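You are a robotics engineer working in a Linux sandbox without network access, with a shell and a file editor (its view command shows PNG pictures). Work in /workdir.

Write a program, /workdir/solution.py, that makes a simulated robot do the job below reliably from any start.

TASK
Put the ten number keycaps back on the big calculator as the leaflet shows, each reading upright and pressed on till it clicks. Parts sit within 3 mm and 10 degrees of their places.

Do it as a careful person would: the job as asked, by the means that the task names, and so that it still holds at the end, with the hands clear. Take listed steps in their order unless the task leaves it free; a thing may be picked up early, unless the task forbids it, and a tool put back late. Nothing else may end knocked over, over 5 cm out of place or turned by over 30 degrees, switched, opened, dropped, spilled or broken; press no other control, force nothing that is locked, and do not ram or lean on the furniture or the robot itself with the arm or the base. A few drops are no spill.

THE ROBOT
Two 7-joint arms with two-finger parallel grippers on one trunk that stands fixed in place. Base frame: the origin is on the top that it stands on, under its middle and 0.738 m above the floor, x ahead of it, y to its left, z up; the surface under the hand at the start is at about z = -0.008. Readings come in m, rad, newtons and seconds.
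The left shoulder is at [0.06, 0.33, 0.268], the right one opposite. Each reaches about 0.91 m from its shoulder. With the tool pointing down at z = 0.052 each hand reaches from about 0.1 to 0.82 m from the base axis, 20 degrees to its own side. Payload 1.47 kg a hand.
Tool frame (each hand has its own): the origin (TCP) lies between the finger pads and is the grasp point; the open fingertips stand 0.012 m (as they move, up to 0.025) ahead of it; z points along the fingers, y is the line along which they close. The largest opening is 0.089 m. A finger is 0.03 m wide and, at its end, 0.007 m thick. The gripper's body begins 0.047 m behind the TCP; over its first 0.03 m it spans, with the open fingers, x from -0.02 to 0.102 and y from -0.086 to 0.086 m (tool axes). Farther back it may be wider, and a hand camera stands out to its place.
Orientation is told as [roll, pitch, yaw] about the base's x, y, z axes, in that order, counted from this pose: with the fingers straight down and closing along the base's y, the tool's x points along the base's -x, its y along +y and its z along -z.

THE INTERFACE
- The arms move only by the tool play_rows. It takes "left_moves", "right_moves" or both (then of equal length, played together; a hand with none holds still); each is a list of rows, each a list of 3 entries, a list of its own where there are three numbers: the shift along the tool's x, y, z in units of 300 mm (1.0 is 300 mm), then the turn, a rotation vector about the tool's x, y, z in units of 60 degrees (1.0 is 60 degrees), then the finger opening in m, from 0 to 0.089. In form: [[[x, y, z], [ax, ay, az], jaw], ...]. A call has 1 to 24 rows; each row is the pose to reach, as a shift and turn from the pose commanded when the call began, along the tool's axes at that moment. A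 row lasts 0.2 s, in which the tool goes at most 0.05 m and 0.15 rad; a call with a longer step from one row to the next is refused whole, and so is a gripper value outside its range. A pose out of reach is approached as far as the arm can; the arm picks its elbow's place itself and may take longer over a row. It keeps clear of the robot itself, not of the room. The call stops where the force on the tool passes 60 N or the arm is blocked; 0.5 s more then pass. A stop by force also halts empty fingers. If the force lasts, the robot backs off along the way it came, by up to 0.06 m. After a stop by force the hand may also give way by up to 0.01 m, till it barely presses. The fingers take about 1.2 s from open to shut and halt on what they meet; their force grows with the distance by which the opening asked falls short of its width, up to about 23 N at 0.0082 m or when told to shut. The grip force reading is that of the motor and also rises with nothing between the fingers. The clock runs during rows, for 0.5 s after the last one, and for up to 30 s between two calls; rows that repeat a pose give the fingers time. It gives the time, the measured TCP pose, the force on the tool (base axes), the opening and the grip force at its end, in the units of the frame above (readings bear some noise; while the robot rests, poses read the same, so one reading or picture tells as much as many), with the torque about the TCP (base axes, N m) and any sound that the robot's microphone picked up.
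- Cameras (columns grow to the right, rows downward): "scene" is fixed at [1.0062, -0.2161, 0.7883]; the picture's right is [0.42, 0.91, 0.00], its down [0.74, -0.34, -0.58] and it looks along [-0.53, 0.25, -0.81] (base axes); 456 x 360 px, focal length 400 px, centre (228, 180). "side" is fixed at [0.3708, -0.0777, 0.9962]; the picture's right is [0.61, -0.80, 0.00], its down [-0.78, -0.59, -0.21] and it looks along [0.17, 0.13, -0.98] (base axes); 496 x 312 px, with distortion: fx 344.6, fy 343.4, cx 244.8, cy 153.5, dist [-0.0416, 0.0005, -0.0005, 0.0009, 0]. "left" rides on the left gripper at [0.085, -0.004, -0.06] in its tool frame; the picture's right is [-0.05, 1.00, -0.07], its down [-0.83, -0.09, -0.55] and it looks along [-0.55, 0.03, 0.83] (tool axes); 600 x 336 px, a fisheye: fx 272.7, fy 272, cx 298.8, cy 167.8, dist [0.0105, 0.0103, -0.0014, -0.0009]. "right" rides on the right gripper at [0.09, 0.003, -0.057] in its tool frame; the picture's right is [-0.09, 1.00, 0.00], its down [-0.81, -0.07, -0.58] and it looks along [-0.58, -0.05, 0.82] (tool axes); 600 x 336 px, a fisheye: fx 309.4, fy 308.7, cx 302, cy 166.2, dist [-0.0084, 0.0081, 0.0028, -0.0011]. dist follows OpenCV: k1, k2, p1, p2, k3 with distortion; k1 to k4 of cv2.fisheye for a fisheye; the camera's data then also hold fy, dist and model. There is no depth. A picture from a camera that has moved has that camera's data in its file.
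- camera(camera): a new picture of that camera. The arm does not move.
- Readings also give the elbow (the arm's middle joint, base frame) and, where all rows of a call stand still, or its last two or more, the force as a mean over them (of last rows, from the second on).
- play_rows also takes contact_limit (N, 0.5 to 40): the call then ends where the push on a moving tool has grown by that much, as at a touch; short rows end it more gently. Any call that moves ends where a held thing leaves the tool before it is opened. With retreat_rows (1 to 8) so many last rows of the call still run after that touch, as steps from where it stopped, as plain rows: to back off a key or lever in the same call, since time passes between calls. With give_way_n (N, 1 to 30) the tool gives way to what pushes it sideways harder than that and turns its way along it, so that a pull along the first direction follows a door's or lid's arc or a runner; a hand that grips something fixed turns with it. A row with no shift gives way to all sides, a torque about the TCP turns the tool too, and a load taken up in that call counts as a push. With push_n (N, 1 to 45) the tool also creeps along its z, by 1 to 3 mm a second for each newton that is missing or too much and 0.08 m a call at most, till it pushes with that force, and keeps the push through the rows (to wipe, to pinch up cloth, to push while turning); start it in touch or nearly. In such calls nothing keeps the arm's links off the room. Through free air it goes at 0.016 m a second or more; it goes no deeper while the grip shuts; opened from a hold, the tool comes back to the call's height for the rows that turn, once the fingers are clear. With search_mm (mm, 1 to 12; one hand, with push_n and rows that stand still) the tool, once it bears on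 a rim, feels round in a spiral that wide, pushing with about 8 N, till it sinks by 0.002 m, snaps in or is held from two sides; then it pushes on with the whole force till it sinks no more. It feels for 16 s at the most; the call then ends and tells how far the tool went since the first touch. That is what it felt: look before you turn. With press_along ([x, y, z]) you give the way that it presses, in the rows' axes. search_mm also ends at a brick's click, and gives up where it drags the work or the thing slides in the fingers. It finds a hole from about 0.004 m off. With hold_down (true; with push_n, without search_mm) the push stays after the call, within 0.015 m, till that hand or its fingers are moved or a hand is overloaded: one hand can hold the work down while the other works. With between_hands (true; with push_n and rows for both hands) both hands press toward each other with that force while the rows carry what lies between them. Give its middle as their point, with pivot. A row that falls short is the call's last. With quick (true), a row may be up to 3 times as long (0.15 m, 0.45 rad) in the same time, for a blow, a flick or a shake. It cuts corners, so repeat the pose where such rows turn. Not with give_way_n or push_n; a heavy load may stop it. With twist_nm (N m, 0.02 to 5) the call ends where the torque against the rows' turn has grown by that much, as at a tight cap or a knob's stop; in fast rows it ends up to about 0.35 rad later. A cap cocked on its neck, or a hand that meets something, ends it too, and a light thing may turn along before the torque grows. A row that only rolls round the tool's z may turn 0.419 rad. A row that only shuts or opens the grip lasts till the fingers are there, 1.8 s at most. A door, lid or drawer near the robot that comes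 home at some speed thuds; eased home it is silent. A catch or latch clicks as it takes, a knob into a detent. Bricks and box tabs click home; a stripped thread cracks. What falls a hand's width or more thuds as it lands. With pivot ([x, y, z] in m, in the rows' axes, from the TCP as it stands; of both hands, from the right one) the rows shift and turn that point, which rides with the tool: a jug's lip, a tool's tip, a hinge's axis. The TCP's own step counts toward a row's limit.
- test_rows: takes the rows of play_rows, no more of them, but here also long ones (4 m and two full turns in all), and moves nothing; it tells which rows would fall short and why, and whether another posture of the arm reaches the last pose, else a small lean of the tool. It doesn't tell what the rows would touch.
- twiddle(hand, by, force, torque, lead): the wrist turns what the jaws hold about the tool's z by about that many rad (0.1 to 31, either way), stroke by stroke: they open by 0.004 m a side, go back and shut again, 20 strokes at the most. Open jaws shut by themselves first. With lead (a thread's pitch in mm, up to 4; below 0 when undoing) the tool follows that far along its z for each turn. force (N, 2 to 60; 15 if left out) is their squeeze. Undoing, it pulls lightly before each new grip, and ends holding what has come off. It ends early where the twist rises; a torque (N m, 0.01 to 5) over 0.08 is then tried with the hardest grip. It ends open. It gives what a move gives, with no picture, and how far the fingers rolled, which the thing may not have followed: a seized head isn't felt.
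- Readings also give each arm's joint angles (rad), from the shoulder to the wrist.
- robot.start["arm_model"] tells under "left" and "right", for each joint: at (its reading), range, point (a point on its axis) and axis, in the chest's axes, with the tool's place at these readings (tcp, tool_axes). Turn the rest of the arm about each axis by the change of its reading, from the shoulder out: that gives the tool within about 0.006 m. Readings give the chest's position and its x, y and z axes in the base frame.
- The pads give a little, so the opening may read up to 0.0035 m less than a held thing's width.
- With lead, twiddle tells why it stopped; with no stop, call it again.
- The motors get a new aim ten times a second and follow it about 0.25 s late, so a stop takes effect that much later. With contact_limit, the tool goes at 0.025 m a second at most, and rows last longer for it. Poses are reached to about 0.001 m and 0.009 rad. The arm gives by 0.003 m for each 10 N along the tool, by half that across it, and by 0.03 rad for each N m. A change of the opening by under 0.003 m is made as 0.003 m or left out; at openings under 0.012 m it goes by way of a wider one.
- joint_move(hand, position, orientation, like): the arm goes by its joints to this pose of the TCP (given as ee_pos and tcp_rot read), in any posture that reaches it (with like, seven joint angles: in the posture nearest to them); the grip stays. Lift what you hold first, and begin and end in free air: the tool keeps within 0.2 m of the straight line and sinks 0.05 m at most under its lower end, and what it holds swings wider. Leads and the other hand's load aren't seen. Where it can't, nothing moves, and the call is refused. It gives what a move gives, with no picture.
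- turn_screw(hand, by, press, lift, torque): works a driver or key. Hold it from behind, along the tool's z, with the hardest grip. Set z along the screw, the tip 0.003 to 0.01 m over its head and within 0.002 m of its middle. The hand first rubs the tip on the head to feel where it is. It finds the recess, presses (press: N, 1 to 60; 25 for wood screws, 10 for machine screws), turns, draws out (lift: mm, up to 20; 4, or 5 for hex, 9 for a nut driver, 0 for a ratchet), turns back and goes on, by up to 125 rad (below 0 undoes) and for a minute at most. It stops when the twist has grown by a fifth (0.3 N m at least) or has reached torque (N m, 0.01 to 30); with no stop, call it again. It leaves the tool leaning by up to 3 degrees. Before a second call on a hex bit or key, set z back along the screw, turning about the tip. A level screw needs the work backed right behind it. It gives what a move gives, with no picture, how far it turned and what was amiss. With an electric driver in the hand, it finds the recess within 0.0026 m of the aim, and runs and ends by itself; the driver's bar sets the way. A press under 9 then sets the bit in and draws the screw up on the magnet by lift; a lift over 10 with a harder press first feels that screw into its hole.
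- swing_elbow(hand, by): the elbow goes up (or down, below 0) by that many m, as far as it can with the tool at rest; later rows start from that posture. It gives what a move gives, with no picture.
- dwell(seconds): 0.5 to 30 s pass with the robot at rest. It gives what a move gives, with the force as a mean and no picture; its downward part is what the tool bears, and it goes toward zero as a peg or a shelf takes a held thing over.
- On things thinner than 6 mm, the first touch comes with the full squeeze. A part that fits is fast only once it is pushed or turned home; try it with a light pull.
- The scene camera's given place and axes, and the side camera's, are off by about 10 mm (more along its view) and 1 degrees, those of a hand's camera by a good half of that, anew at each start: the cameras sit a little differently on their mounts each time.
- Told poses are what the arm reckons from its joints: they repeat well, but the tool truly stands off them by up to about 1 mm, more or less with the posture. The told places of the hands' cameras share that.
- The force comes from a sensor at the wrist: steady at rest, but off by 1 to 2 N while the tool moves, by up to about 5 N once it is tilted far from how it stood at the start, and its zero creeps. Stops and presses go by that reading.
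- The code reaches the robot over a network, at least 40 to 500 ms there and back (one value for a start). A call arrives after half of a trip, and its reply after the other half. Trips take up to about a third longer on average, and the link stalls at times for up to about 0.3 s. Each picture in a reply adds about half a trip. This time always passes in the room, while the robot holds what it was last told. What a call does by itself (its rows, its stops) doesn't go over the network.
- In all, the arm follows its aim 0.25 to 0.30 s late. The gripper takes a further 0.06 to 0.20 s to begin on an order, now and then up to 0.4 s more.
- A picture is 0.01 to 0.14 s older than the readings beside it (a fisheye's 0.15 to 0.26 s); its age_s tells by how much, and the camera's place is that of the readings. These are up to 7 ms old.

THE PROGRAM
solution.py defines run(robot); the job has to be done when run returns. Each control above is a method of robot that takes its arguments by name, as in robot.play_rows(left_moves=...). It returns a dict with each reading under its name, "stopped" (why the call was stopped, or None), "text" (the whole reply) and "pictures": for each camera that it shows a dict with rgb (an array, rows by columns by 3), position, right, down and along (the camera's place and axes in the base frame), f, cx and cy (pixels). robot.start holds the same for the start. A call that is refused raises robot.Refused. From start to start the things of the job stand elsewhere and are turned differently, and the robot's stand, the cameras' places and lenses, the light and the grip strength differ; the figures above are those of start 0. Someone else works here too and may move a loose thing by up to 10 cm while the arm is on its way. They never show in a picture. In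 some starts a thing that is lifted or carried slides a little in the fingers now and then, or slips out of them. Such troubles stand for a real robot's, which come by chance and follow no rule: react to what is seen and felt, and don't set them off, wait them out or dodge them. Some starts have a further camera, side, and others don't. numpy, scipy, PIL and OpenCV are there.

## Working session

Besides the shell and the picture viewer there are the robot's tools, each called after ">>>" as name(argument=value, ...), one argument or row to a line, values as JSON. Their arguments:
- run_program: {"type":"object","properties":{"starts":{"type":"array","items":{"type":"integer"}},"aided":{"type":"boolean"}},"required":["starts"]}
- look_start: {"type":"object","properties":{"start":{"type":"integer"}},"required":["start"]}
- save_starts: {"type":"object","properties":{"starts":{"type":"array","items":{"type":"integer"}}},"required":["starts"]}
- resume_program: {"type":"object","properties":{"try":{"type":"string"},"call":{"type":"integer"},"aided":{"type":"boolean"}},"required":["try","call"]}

Start 0 reads:
time_s: 0.0
left_ee_pos: [0.4787, 0.3818, 0.2801]
left_tcp_rot: [0.0, 0.0, 0.0]
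left_ft_force: [0.0, 0.0, 0.0]
left_ft_torque: [0.0, 0.0, 0.0]
left_grip_width: 0.0887
left_grasp_force: 0.0
left_joint angles: [-1.143, -0.323, 0.902, 2.084, 0.264, 1.272, 2.794]
left_elbow: [0.072, 0.2562, 0.556]
right_ee_pos: [0.4588, -0.0597, 0.2584]
right_tcp_rot: [0.0, 0.0, 0.0]
right_ft_force: [0.0, 0.0, 0.0]
right_ft_torque: [0.0, 0.0, 0.0]
right_grip_width: 0.0887
right_grasp_force: 0.0
right_joint angles: [0.499, 0.021, 0.098, 1.927, -0.002, 1.194, -2.545]
right_elbow: [0.109, -0.297, 0.56]
chest position: [0.0, -0.0, 0.268]
chest axes: [[1.0, 0.0001, 0.0], [-0.0001, 1.0, 0.0], [0.0, 0.0, 1.0]]
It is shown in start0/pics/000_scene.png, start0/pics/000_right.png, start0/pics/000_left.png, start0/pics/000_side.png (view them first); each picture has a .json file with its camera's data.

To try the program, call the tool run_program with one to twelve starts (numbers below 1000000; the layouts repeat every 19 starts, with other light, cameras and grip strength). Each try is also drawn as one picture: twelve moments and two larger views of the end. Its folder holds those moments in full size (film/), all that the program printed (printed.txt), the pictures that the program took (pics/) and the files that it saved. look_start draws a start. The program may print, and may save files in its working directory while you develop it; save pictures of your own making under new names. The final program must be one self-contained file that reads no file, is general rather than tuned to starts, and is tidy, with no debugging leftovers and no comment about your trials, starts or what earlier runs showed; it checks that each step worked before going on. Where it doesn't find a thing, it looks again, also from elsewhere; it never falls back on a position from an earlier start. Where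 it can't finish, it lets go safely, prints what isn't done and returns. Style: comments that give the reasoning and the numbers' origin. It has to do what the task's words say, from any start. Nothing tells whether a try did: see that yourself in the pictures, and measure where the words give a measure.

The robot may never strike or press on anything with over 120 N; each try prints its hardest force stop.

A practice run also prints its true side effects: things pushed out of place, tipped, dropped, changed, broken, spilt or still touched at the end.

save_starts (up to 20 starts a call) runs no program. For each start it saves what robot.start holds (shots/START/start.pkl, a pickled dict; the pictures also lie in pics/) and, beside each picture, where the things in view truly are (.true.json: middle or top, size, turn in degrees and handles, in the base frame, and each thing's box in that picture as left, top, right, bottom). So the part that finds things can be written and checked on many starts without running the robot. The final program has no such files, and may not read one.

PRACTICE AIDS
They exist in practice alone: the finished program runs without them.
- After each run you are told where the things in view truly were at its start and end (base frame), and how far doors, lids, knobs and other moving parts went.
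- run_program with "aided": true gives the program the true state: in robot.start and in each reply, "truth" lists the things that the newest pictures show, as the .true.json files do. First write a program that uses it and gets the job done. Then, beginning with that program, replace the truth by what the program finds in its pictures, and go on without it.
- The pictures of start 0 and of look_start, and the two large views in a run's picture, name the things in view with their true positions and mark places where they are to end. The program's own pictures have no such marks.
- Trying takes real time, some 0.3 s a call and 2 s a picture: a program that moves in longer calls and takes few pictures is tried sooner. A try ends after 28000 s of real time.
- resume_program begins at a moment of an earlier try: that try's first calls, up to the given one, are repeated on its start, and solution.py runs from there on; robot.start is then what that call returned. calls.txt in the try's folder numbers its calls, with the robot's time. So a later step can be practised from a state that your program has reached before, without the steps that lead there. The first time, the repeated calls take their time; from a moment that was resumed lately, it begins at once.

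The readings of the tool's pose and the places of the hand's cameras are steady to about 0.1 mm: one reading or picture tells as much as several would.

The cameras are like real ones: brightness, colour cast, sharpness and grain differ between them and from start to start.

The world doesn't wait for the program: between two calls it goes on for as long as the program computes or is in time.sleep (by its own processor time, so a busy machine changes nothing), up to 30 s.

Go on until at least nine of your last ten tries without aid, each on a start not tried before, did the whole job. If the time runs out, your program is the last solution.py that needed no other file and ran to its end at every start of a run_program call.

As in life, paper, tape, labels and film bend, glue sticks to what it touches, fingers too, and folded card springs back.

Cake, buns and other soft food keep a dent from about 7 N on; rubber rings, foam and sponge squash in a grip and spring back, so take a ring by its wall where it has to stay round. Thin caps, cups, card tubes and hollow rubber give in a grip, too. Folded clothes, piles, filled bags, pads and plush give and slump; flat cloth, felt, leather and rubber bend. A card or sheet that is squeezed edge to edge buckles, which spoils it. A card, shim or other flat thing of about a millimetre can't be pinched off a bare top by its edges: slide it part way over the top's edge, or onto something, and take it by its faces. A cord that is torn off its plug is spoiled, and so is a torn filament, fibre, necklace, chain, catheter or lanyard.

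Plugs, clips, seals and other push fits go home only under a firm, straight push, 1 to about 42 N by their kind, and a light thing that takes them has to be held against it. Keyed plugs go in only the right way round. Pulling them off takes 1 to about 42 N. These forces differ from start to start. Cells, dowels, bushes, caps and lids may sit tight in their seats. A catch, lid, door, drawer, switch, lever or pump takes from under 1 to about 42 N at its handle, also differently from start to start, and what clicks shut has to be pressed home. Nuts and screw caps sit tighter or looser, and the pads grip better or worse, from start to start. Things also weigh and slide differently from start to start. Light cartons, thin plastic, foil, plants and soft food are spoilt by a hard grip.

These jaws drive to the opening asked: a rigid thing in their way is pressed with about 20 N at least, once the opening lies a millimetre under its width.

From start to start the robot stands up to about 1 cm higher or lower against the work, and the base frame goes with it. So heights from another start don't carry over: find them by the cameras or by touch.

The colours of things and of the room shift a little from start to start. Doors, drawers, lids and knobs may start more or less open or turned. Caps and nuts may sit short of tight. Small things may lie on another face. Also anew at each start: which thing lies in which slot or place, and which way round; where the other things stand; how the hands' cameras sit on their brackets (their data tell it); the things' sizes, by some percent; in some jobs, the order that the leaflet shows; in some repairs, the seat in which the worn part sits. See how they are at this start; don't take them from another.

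```bash
cd /workdir; ls -laR . | head -50; cat start0/pics/*.json; nproc; python3 -c "import cv2, scipy, numpy; print(cv2.__version__, scipy.__version__, numpy.__version__)"; pip list 2>/dev/null
```

```text
.:
total 16
drwxr-xr-x  4 agent agent 4096 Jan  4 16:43 .
drwxr-xr-x 22 root  root  4096 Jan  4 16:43 ..
drwxr-xr-x  2 agent agent 4096 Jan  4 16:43 pics
drwxr-xr-x  3 agent agent 4096 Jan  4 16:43 start0

./pics:
total 8
drwxr-xr-x 2 agent agent 4096 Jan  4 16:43 .
drwxr-xr-x 4 agent agent 4096 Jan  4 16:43 ..

./start0:
total 12
drwxr-xr-x 3 agent agent 4096 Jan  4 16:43 .
drwxr-xr-x 4 agent agent 4096 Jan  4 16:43 ..
drwxr-xr-x 2 agent agent 4096 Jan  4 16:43 pics

./start0/pics:
total 1224
drwxr-xr-x 2 agent agent   4096 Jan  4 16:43 .
drwxr-xr-x 3 agent agent   4096 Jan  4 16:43 ..
-rw-r--r-- 1 agent agent    272 Jan  1  1970 000_left.json
-rw-r--r-- 1 agent agent 364620 Jan  1  1970 000_left.png
-rw-r--r-- 1 agent agent    277 Jan  1  1970 000_right.json
-rw-r--r-- 1 agent agent 268546 Jan  1  1970 000_right.png
-rw-r--r-- 1 agent agent    198 Jan  1  1970 000_scene.json
-rw-r--r-- 1 agent agent 302967 Jan  1  1970 000_scene.png
-rw-r--r-- 1 agent agent    276 Jan  1  1970 000_side.json
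-rw-r--r-- 1 agent agent 285668 Jan  1  1970 000_side.png
{"position": [0.3938, 0.3795, 0.34], "right": [0.0539, 0.9958, 0.074], "down": [0.8331, -0.0857, 0.5464], "along": [0.5505, 0.0322, -0.8342], "f": 272.7, "cx": 298.8, "cy": 167.8, "fy": 272.0, "dist": [0.0105, 0.0103, -0.0014, -0.0009], "model": "fisheye", "age_s": 0.245}{"position": [0.3695, -0.0572, 0.316], "right": [0.0904, 0.9959, -0.0001], "down": [0.8129, -0.0738, 0.5777], "along": [0.5754, -0.0524, -0.8162], "f": 309.4, "cx": 302.0, "cy": 166.2, "fy": 308.7, "dist": [-0.0084, 0.0081, 0.0028, -0.0011], "model": "fisheye", "age_s": 0.223}{"position": [1.0062, -0.2161, 0.7883], "right": [0.4216, 0.9068, 0.0], "down": [0.7375, -0.3429, -0.5818], "along": [-0.5276, 0.2453, -0.8133], "f": 400.2, "cx": 228.0, "cy": 180.0, "age_s": 0.064}{"position": [0.3708, -0.0777, 0.9962], "right": [0.6066, -0.795, 0.0], "down": [-0.777, -0.5929, -0.2115], "along": [0.1682, 0.1283, -0.9774], "f": 344.6, "cx": 244.8, "cy": 153.5, "fy": 343.4, "dist": [-0.0416, 0.0005, -0.0005, 0.0009, 0], "model": "radial", "age_s": 0.054}2
4.12.0 1.16.1 2.3.5
```

View /workdir/start0/pics/000_scene.png

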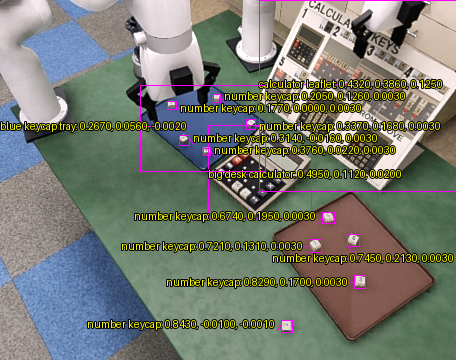

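View /workdir/start0/pics/000_right.png

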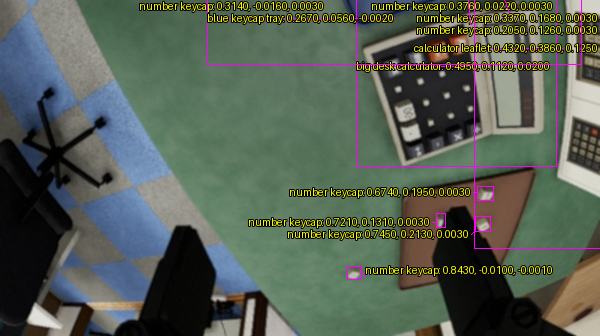

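View /workdir/start0/pics/000_left.png

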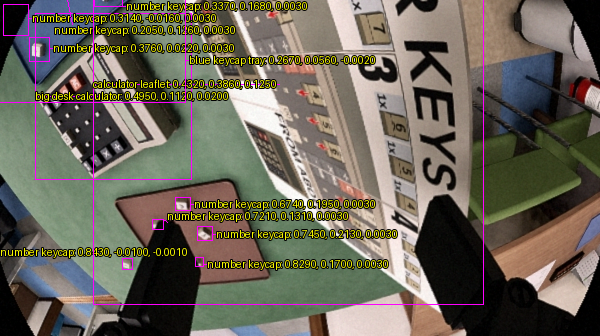

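View /workdir/start0/pics/000_side.png

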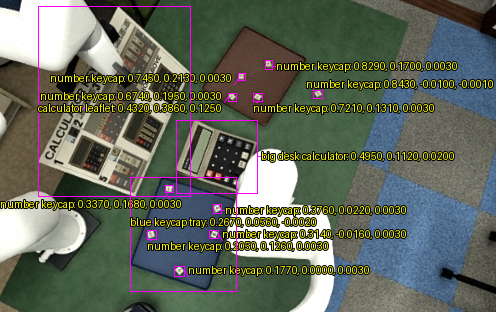

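>>> save_starts(
  starts=[0,1,2,3,4,5,6,7,8,9,10,11,12,13,14,15,16,17,18,19],
)

```text
shots/0: start.pkl, pics/000_scene.true.json, pics/000_right.true.json, pics/000_left.true.json, pics/000_side.true.json
shots/1: start.pkl, pics/000_scene.true.json, pics/000_right.true.json, pics/000_left.true.json, pics/000_side.true.json
shots/2: start.pkl, pics/000_scene.true.json, pics/000_right.true.json, pics/000_left.true.json, pics/000_side.true.json
shots/3: start.pkl, pics/000_scene.true.json, pics/000_right.true.json, pics/000_left.true.json, pics/000_side.true.json
shots/4: start.pkl, pics/000_scene.true.json, pics/000_right.true.json, pics/000_left.true.json, pics/000_side.true.json
shots/5: start.pkl, pics/000_scene.true.json, pics/000_right.true.json, pics/000_left.true.json, pics/000_side.true.json
shots/6: start.pkl, pics/000_scene.true.json, pics/000_right.true.json, pics/000_left.true.json, pics/000_side.true.json
shots/7: start.pkl, pics/000_scene.true.json, pics/000_right.true.json, pics/000_left.true.json, pics/000_side.true.json
shots/8: start.pkl, pics/000_scene.true.json, pics/000_right.true.json, pics/000_left.true.json, pics/000_side.true.json
shots/9: start.pkl, pics/000_scene.true.json, pics/000_right.true.json, pics/000_left.true.json, pics/000_side.true.json
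shots/10: start.pkl, pics/000_scene.true.json, pics/000_right.true.json, pics/000_left.true.json, pics/000_side.true.json
shots/11: start.pkl, pics/000_scene.true.json, pics/000_right.true.json, pics/000_left.true.json, pics/000_side.true.json
shots/12: start.pkl, pics/000_scene.true.json, pics/000_right.true.json, pics/000_left.true.json, pics/000_side.true.json
shots/13: start.pkl, pics/000_scene.true.json, pics/000_right.true.json, pics/000_left.true.json, pics/000_side.true.json
shots/14: start.pkl, pics/000_scene.true.json, pics/000_right.true.json, pics/000_left.true.json, pics/000_side.true.json
shots/15: start.pkl, pics/000_scene.true.json, pics/000_right.true.json, pics/000_left.true.json, pics/000_side.true.json
shots/16: start.pkl, pics/000_scene.true.json, pics/000_right.true.json, pics/000_left.true.json, pics/000_side.true.json
shots/17: start.pkl, pics/000_scene.true.json, pics/000_right.true.json, pics/000_left.true.json, pics/000_side.true.json
shots/18: start.pkl, pics/000_scene.true.json, pics/000_right.true.json, pics/000_left.true.json, pics/000_side.true.json
shots/19: start.pkl, pics/000_scene.true.json, pics/000_right.true.json, pics/000_left.true.json, pics/000_side.true.json
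```

```bash
cd /workdir; ls -R shots/0; cat shots/0/pics/000_scene.true.json; python3 -c "
import pickle
d=pickle.load(open('shots/0/start.pkl','rb'))
for k,v in d.items():
    if k=='pictures':
        for c,p in v.items(): print(c,{a:(b if a!='rgb' else b.shape) for a,b in p.items()})
    else: print(k,v)
"; free -g; python3 -c "import torch" ; python3 -c "import sklearn"; python3 -c "import matplotlib"; which gcc g++ cc; fc-list | head; python3 --version
```

```text
shots/0:
pics
start.pkl

shots/0/pics:
000_left.json
000_left.png
000_left.true.json
000_right.json
000_right.png
000_right.true.json
000_scene.json
000_scene.png
000_scene.true.json
000_side.json
000_side.png
000_side.true.json
{"time_s": 0.0, "things": [{"name": "big desk calculator", "centre": [0.495, 0.112, 0.02], "size": [0.163, 0.196, 0.055], "yaw": 19.0, "tilt": 0, "foot_top_z": [-0.008, 0.047], "box": [208, 125, 311, 218]}, {"name": "number keycap", "centre": [0.376, 0.022, 0.003], "size": [0.02, 0.019, 0.013], "yaw": -114.0, "tilt": 0, "foot_top_z": [-0.004, 0.009], "box": [203, 148, 210, 155]}, {"name": "number keycap", "centre": [0.314, -0.016, 0.003], "size": [0.02, 0.019, 0.013], "yaw": -166.0, "tilt": 0, "foot_top_z": [-0.004, 0.009], "box": [179, 135, 189, 145]}, {"name": "number keycap", "centre": [0.337, 0.168, 0.003], "size": [0.02, 0.019, 0.013], "yaw": -67.0, "tilt": 0, "foot_top_z": [-0.004, 0.009], "box": [246, 119, 255, 129]}, {"name": "number keycap", "centre": [0.205, 0.126, 0.003], "size": [0.02, 0.019, 0.013], "yaw": -33.0, "tilt": 0, "foot_top_z": [-0.004, 0.009], "box": [213, 94, 220, 102]}, {"name": "number keycap", "centre": [0.177, 0.0, 0.003], "size": [0.02, 0.019, 0.013], "yaw": -100.0, "tilt": 0, "foot_top_z": [-0.004, 0.009], "box": [167, 101, 176, 109]}, {"name": "number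 keycap", "centre": [0.721, 0.131, 0.003], "size": [0.02, 0.019, 0.013], "yaw": 97.0, "tilt": 0, "foot_top_z": [-0.004, 0.009], "box": [309, 239, 321, 252]}, {"name": "number keycap", "centre": [0.843, -0.01, -0.001], "size": [0.02, 0.019, 0.013], "yaw": 154.0, "tilt": 0, "foot_top_z": [-0.008, 0.005], "box": [281, 320, 292, 332]}, {"name": "number keycap", "centre": [0.674, 0.195, 0.003], "size": [0.02, 0.019, 0.013], "yaw": 81.0, "tilt": 0, "foot_top_z": [-0.004, 0.009], "box": [322, 212, 334, 223]}, {"name": "number keycap", "centre": [0.745, 0.213, 0.003], "size": [0.02, 0.019, 0.013], "yaw": 34.0, "tilt": 0, "foot_top_z": [-0.004, 0.009], "box": [347, 234, 359, 246]}, {"name": "number keycap", "centre": [0.829, 0.17, 0.003], "size": [0.02, 0.019, 0.013], "yaw": 51.0, "tilt": 0, "foot_top_z": [-0.004, 0.009], "box": [354, 275, 365, 288]}, {"name": "calculator leaflet", "centre": [0.432, 0.386, 0.125], "size": [0.42, 0.193, 0.265], "yaw": 16.0, "tilt": 0, "foot_top_z": [-0.008, 0.258], "box": [259, 0, 456, 191]}, {"name": "blue keycap tray", "centre": [0.267, 0.056, -0.002], "size": [0.266, 0.235, 0.012], "yaw": 20.0, "tilt": 0, "foot_top_z": [-0.008, 0.004], "box": [140, 85, 265, 171]}]}stopped None
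text time_s: 0.0
left_ee_pos: [0.4787, 0.3818, 0.2801]
left_tcp_rot: [0.0, 0.0, 0.0]
left_ft_force: [0.0, 0.0, 0.0]
left_ft_torque: [0.0, 0.0, 0.0]
left_grip_width: 0.0887
left_grasp_force: 0.0
left_joint angles: [-1.143, -0.323, 0.902, 2.084, 0.264, 1.272, 2.794]
left_elbow: [0.072, 0.2562, 0.556]
right_ee_pos: [0.4588, -0.0597, 0.2584]
right_tcp_rot: [0.0, 0.0, 0.0]
right_ft_force: [0.0, 0.0, 0.0]
right_ft_torque: [0.0, 0.0, 0.0]
right_grip_width: 0.0887
right_grasp_force: 0.0
right_joint angles: [0.499, 0.021, 0.098, 1.927, -0.002, 1.194, -2.545]
right_elbow: [0.109, -0.297, 0.56]
chest position: [0.0, -0.0, 0.268]
chest axes: [[1.0, 0.0001, 0.0], [-0.0001, 1.0, 0.0], [0.0, 0.0, 1.0]]
time_s 0.0
left_ee_pos [0.4787, 0.3818, 0.2801]
left_tcp_rot [0.0, 0.0, 0.0]
left_ft_force [0.0, 0.0, 0.0]
left_ft_torque [0.0, 0.0, 0.0]
left_grip_width 0.0887
left_grasp_force 0.0
left_joint angles [-1.143, -0.323, 0.902, 2.084, 0.264, 1.272, 2.794]
left_elbow [0.072, 0.2562, 0.556]
right_ee_pos [0.4588, -0.0597, 0.2584]
right_tcp_rot [0.0, 0.0, 0.0]
right_ft_force [0.0, 0.0, 0.0]
right_ft_torque [0.0, 0.0, 0.0]
right_grip_width 0.0887
right_grasp_force 0.0
right_joint angles [0.499, 0.021, 0.098, 1.927, -0.002, 1.194, -2.545]
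right_elbow [0.109, -0.297, 0.56]
chest position [0.0, -0.0, 0.268]
chest axes [[1.0, 0.0001, 0.0], [-0.0001, 1.0, 0.0], [0.0, 0.0, 1.0]]
scene {'position': array([ 1.0062, -0.2161,  0.7883]), 'right': array([0.4216, 0.9068, 0.    ]), 'down': array([ 0.7375, -0.3429, -0.5818]), 'along': array([-0.5276,  0.2453, -0.8133]), 'f': 400.2, 'cx': 228.0, 'cy': 180.0, 'age_s': 0.064, 'rgb': (360, 456, 3)}
right {'position': array([ 0.3695, -0.0572,  0.316 ]), 'right': array([ 9.040e-02,  9.959e-01, -1.000e-04]), 'down': array([ 0.8129, -0.0738,  0.5777]), 'along': array([ 0.5754, -0.0524, -0.8162]), 'f': 309.4, 'cx': 302.0, 'cy': 166.2, 'fy': 308.7, 'dist': array([-0.0084,  0.0081,  0.0028, -0.0011]), 'model': 'fisheye', 'age_s': 0.223, 'rgb': (336, 600, 3)}
left {'position': array([0.3938, 0.3795, 0.34  ]), 'right': array([0.0539, 0.9958, 0.074 ]), 'down': array([ 0.8331, -0.0857,  0.5464]), 'along': array([ 0.5505,  0.0322, -0.8342]), 'f': 272.7, 'cx': 298.8, 'cy': 167.8, 'fy': 272.0, 'dist': array([ 0.0105,  0.0103, -0.0014, -0.0009]), 'model': 'fisheye', 'age_s': 0.245, 'rgb': (336, 600, 3)}
side {'position': array([ 0.3708, -0.0777,  0.9962]), 'right': array([ 0.6066, -0.795 ,  0.    ]), 'down': array([-0.777 , -0.5929, -0.2115]), 'along': array([ 0.1682,  0.1283, -0.9774]), 'f': 344.6, 'cx': 244.8, 'cy': 153.5, 'fy': 343.4, 'dist': array([-0.0416,  0.0005, -0.0005,  0.0009,  0.    ]), 'model': 'radial', 'age_s': 0.054, 'rgb': (312, 496, 3)}
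arm_model {'left': {'at': [-1.14371, -0.32289, 0.90234, 2.08427, 0.26389, 1.27165, 2.7948], 'range': [[-3.05433, 3.05433], [-2.02458, 2.05949], [-3.05433, 3.05433], [-0.05236, 3.15905], [-3.05433, 3.05433], [-1.65806, 3.10669], [-3.05433, 3.05433]], 'point': [[0.06, 0.33, 0.0], [0.06, 0.33, 0.0], [0.0215, 0.2454, 0.2779], [0.0718, 0.2564, 0.2882], [0.4072, 0.3561, 0.2588], [0.4072, 0.3561, 0.2588], [0.4787, 0.3819, 0.1619]], 'axis': [[0.0, 0.0, -1.0], [-0.9102, 0.4143, 0.0], [0.1314, 0.2888, -0.9483], [-0.2559, 0.9341, 0.249], [-0.8988, -0.3247, 0.2946], [-0.3399, 0.9405, -0.0002], [-0.0003, 0.0001, 1.0]], 'slides': [False, False, False, False, False, False, False], 'tcp': [0.4787, 0.3819, 0.0121], 'tool_axes': [[-1.0, 0.0, -0.0003], [0.0, 1.0, -0.0001], [0.0003, -0.0001, -1.0]]}, 'right': {'at': [0.49934, 0.02164, 0.09687, 1.92702, -0.00227, 1.19328, -2.54452], 'range': [[-3.05433, 3.05433], [-2.02458, 2.05949], [-3.05433, 3.05433], [-0.05236, 3.15905], [-3.05433, 3.05433], [-1.65806, 3.10669], [-3.05433, 3.05433]], 'point': [[0.06, -0.33, 0.0], [0.06, -0.33, 0.0], [0.0656, -0.327, 0.293], [0.109, -0.2975, 0.2918], [0.396, -0.1026, 0.2376], [0.396, -0.1026, 0.2376], [0.4588, -0.0598, 0.1406]], 'axis': [[0.0, 0.0, 1.0], [-0.4789, 0.8779, 0.0], [0.019, 0.0104, 0.9998], [-0.5615, 0.8274, 0.0021], [0.7687, 0.5226, -0.3688], [-0.5622, 0.827, 0.0], [-0.0001, 0.0, -1.0]], 'slides': [False, False, False, False, False, False, False], 'tcp': [0.4588, -0.0599, -0.0092], 'tool_axes': [[-1.0, 0.0, 0.0001], [0.0, 1.0, 0.0], [-0.0001, 0.0, -1.0]]}}
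               total        used        free      shared  buff/cache   available
Mem:               3           0           3           0           0           3
Swap:              0           0           0
Python 3.13.15Traceback (most recent call last):
  File "<string>", line 1, in <module>
    import torch
ModuleNotFoundError: No module named 'torch'
Traceback (most recent call last):
  File "<string>", line 1, in <module>
    import sklearn
ModuleNotFoundError: No module named 'sklearn'
Traceback (most recent call last):
  File "<string>", line 1, in <module>
    import matplotlib
ModuleNotFoundError: No module named 'matplotlib'
which: no gcc in (/usr/local/sbin:/usr/local/bin:/usr/sbin:/usr/bin:/sbin:/bin)
which: no g++ in (/usr/local/sbin:/usr/local/bin:/usr/sbin:/usr/bin:/sbin:/bin)
which: no cc in (/usr/local/sbin:/usr/local/bin:/usr/sbin:/usr/bin:/sbin:/bin)
bash: fc-list: command not found
```

```bash
cd /workdir; mkdir -p v; python3 -c "
import pickle,cv2,numpy as np
for cam,cols in (('scene',4),('side',4)):
  ims=[]
  for s in range(20):
    d=pickle.load(open(f'shots/{s}/start.pkl','rb'))
    im=d['pictures'][cam]['rgb'][...,::-1].copy()
    print(s,cam,im.shape,d['pictures'][cam]['position'],d['pictures'][cam]['f'])
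    im=cv2.resize(im,(480,360))
    cv2.putText(im,str(s),(5,25),0,1,(0,255,255),2)
    ims.append(im)
  cv2.imwrite(f'v/all_{cam}.png',np.vstack([np.hstack(ims[i:i+4]) for i in range(0,20,4)]))
"
```

```text
0 scene (360, 456, 3) [ 1.0062 -0.2161  0.7883] 400.2
1 scene (360, 456, 3) [0.8151 0.2753 0.7935] 422.6
2 scene (360, 456, 3) [0.8613 0.2301 0.6968] 489.1
3 scene (360, 456, 3) [ 0.1679 -0.6606  0.6929] 437.8
4 scene (360, 456, 3) [0.2033 0.6599 0.6413] 427.0
5 scene (360, 456, 3) [-0.0523 -0.2445  0.9204] 430.2
6 scene (360, 456, 3) [0.9377 0.1159 0.7191] 454.9
7 scene (360, 456, 3) [ 0.8941 -0.0451  0.7493] 462.2
8 scene (360, 456, 3) [0.7729 0.41   0.7328] 443.9
9 scene (360, 456, 3) [-0.35   -0.0952  0.7372] 460.6
10 scene (360, 456, 3) [0.5855 0.5346 0.7872] 440.2
11 scene (360, 456, 3) [0.7524 0.6206 0.5701] 454.5
12 scene (360, 456, 3) [-0.2795 -0.2194  0.7393] 393.7
13 scene (360, 456, 3) [0.2643 0.7467 0.5928] 415.9
14 scene (360, 456, 3) [ 0.3329 -0.5525  0.7194] 494.5
15 scene (360, 456, 3) [ 0.7064 -0.3135  0.8579] 438.9
16 scene (360, 456, 3) [ 0.1799 -0.5931  0.6659] 423.6
17 scene (360, 456, 3) [ 0.6829 -0.2613  0.8158] 471.5
18 scene (360, 456, 3) [ 0.7498 -0.4545  0.7994] 453.4
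19 scene (360, 456, 3) [ 1.286  -0.2509  1.019 ] 494.5
0 side (312, 496, 3) [ 0.3708 -0.0777  0.9962] 344.6
1 side (312, 496, 3) [-0.1923 -0.2512  0.7937] 391.1
2 side (312, 496, 3) [-0.0519  0.0584  0.9638] 403.7
3 side (312, 496, 3) [-0.0993  0.0685  0.9579] 362.4
4 side (312, 496, 3) [-0.0085 -0.0034  1.0043] 384.1
5 side (312, 496, 3) [0.1218 0.382  1.1062] 344.8
6 side (312, 496, 3) [0.1141 0.2454 1.0075] 411.8
7 side (312, 496, 3) [ 0.0511 -0.0841  1.0174] 364.8
8 side (312, 496, 3) [-0.0632 -0.0514  0.9619] 407.7
9 side (312, 496, 3) [0.1993 0.0476 1.007 ] 301.3
10 side (312, 496, 3) [0.0374 0.8126 0.4218] 363.4
11 side (312, 496, 3) [0.1216 0.1355 0.981 ] 407.7
12 side (312, 496, 3) [0.1526 0.1894 1.0178] 361.6
13 side (312, 496, 3) [ 0.1649 -0.0308  1.0307] 320.8
14 side (312, 496, 3) [-0.0266 -0.0676  0.9594] 345.8
15 side (312, 496, 3) [0.0205 0.0037 0.9891] 323.2
16 side (312, 496, 3) [-0.0292  0.0055  0.9751] 365.1
17 side (312, 496, 3) [0.0208 0.2497 0.9663] 407.7
18 side (312, 496, 3) [ 0.0319 -0.0551  1.041 ] 415.9
19 side (312, 496, 3) [ 0.5013 -0.1247  0.9901] 407.7
```

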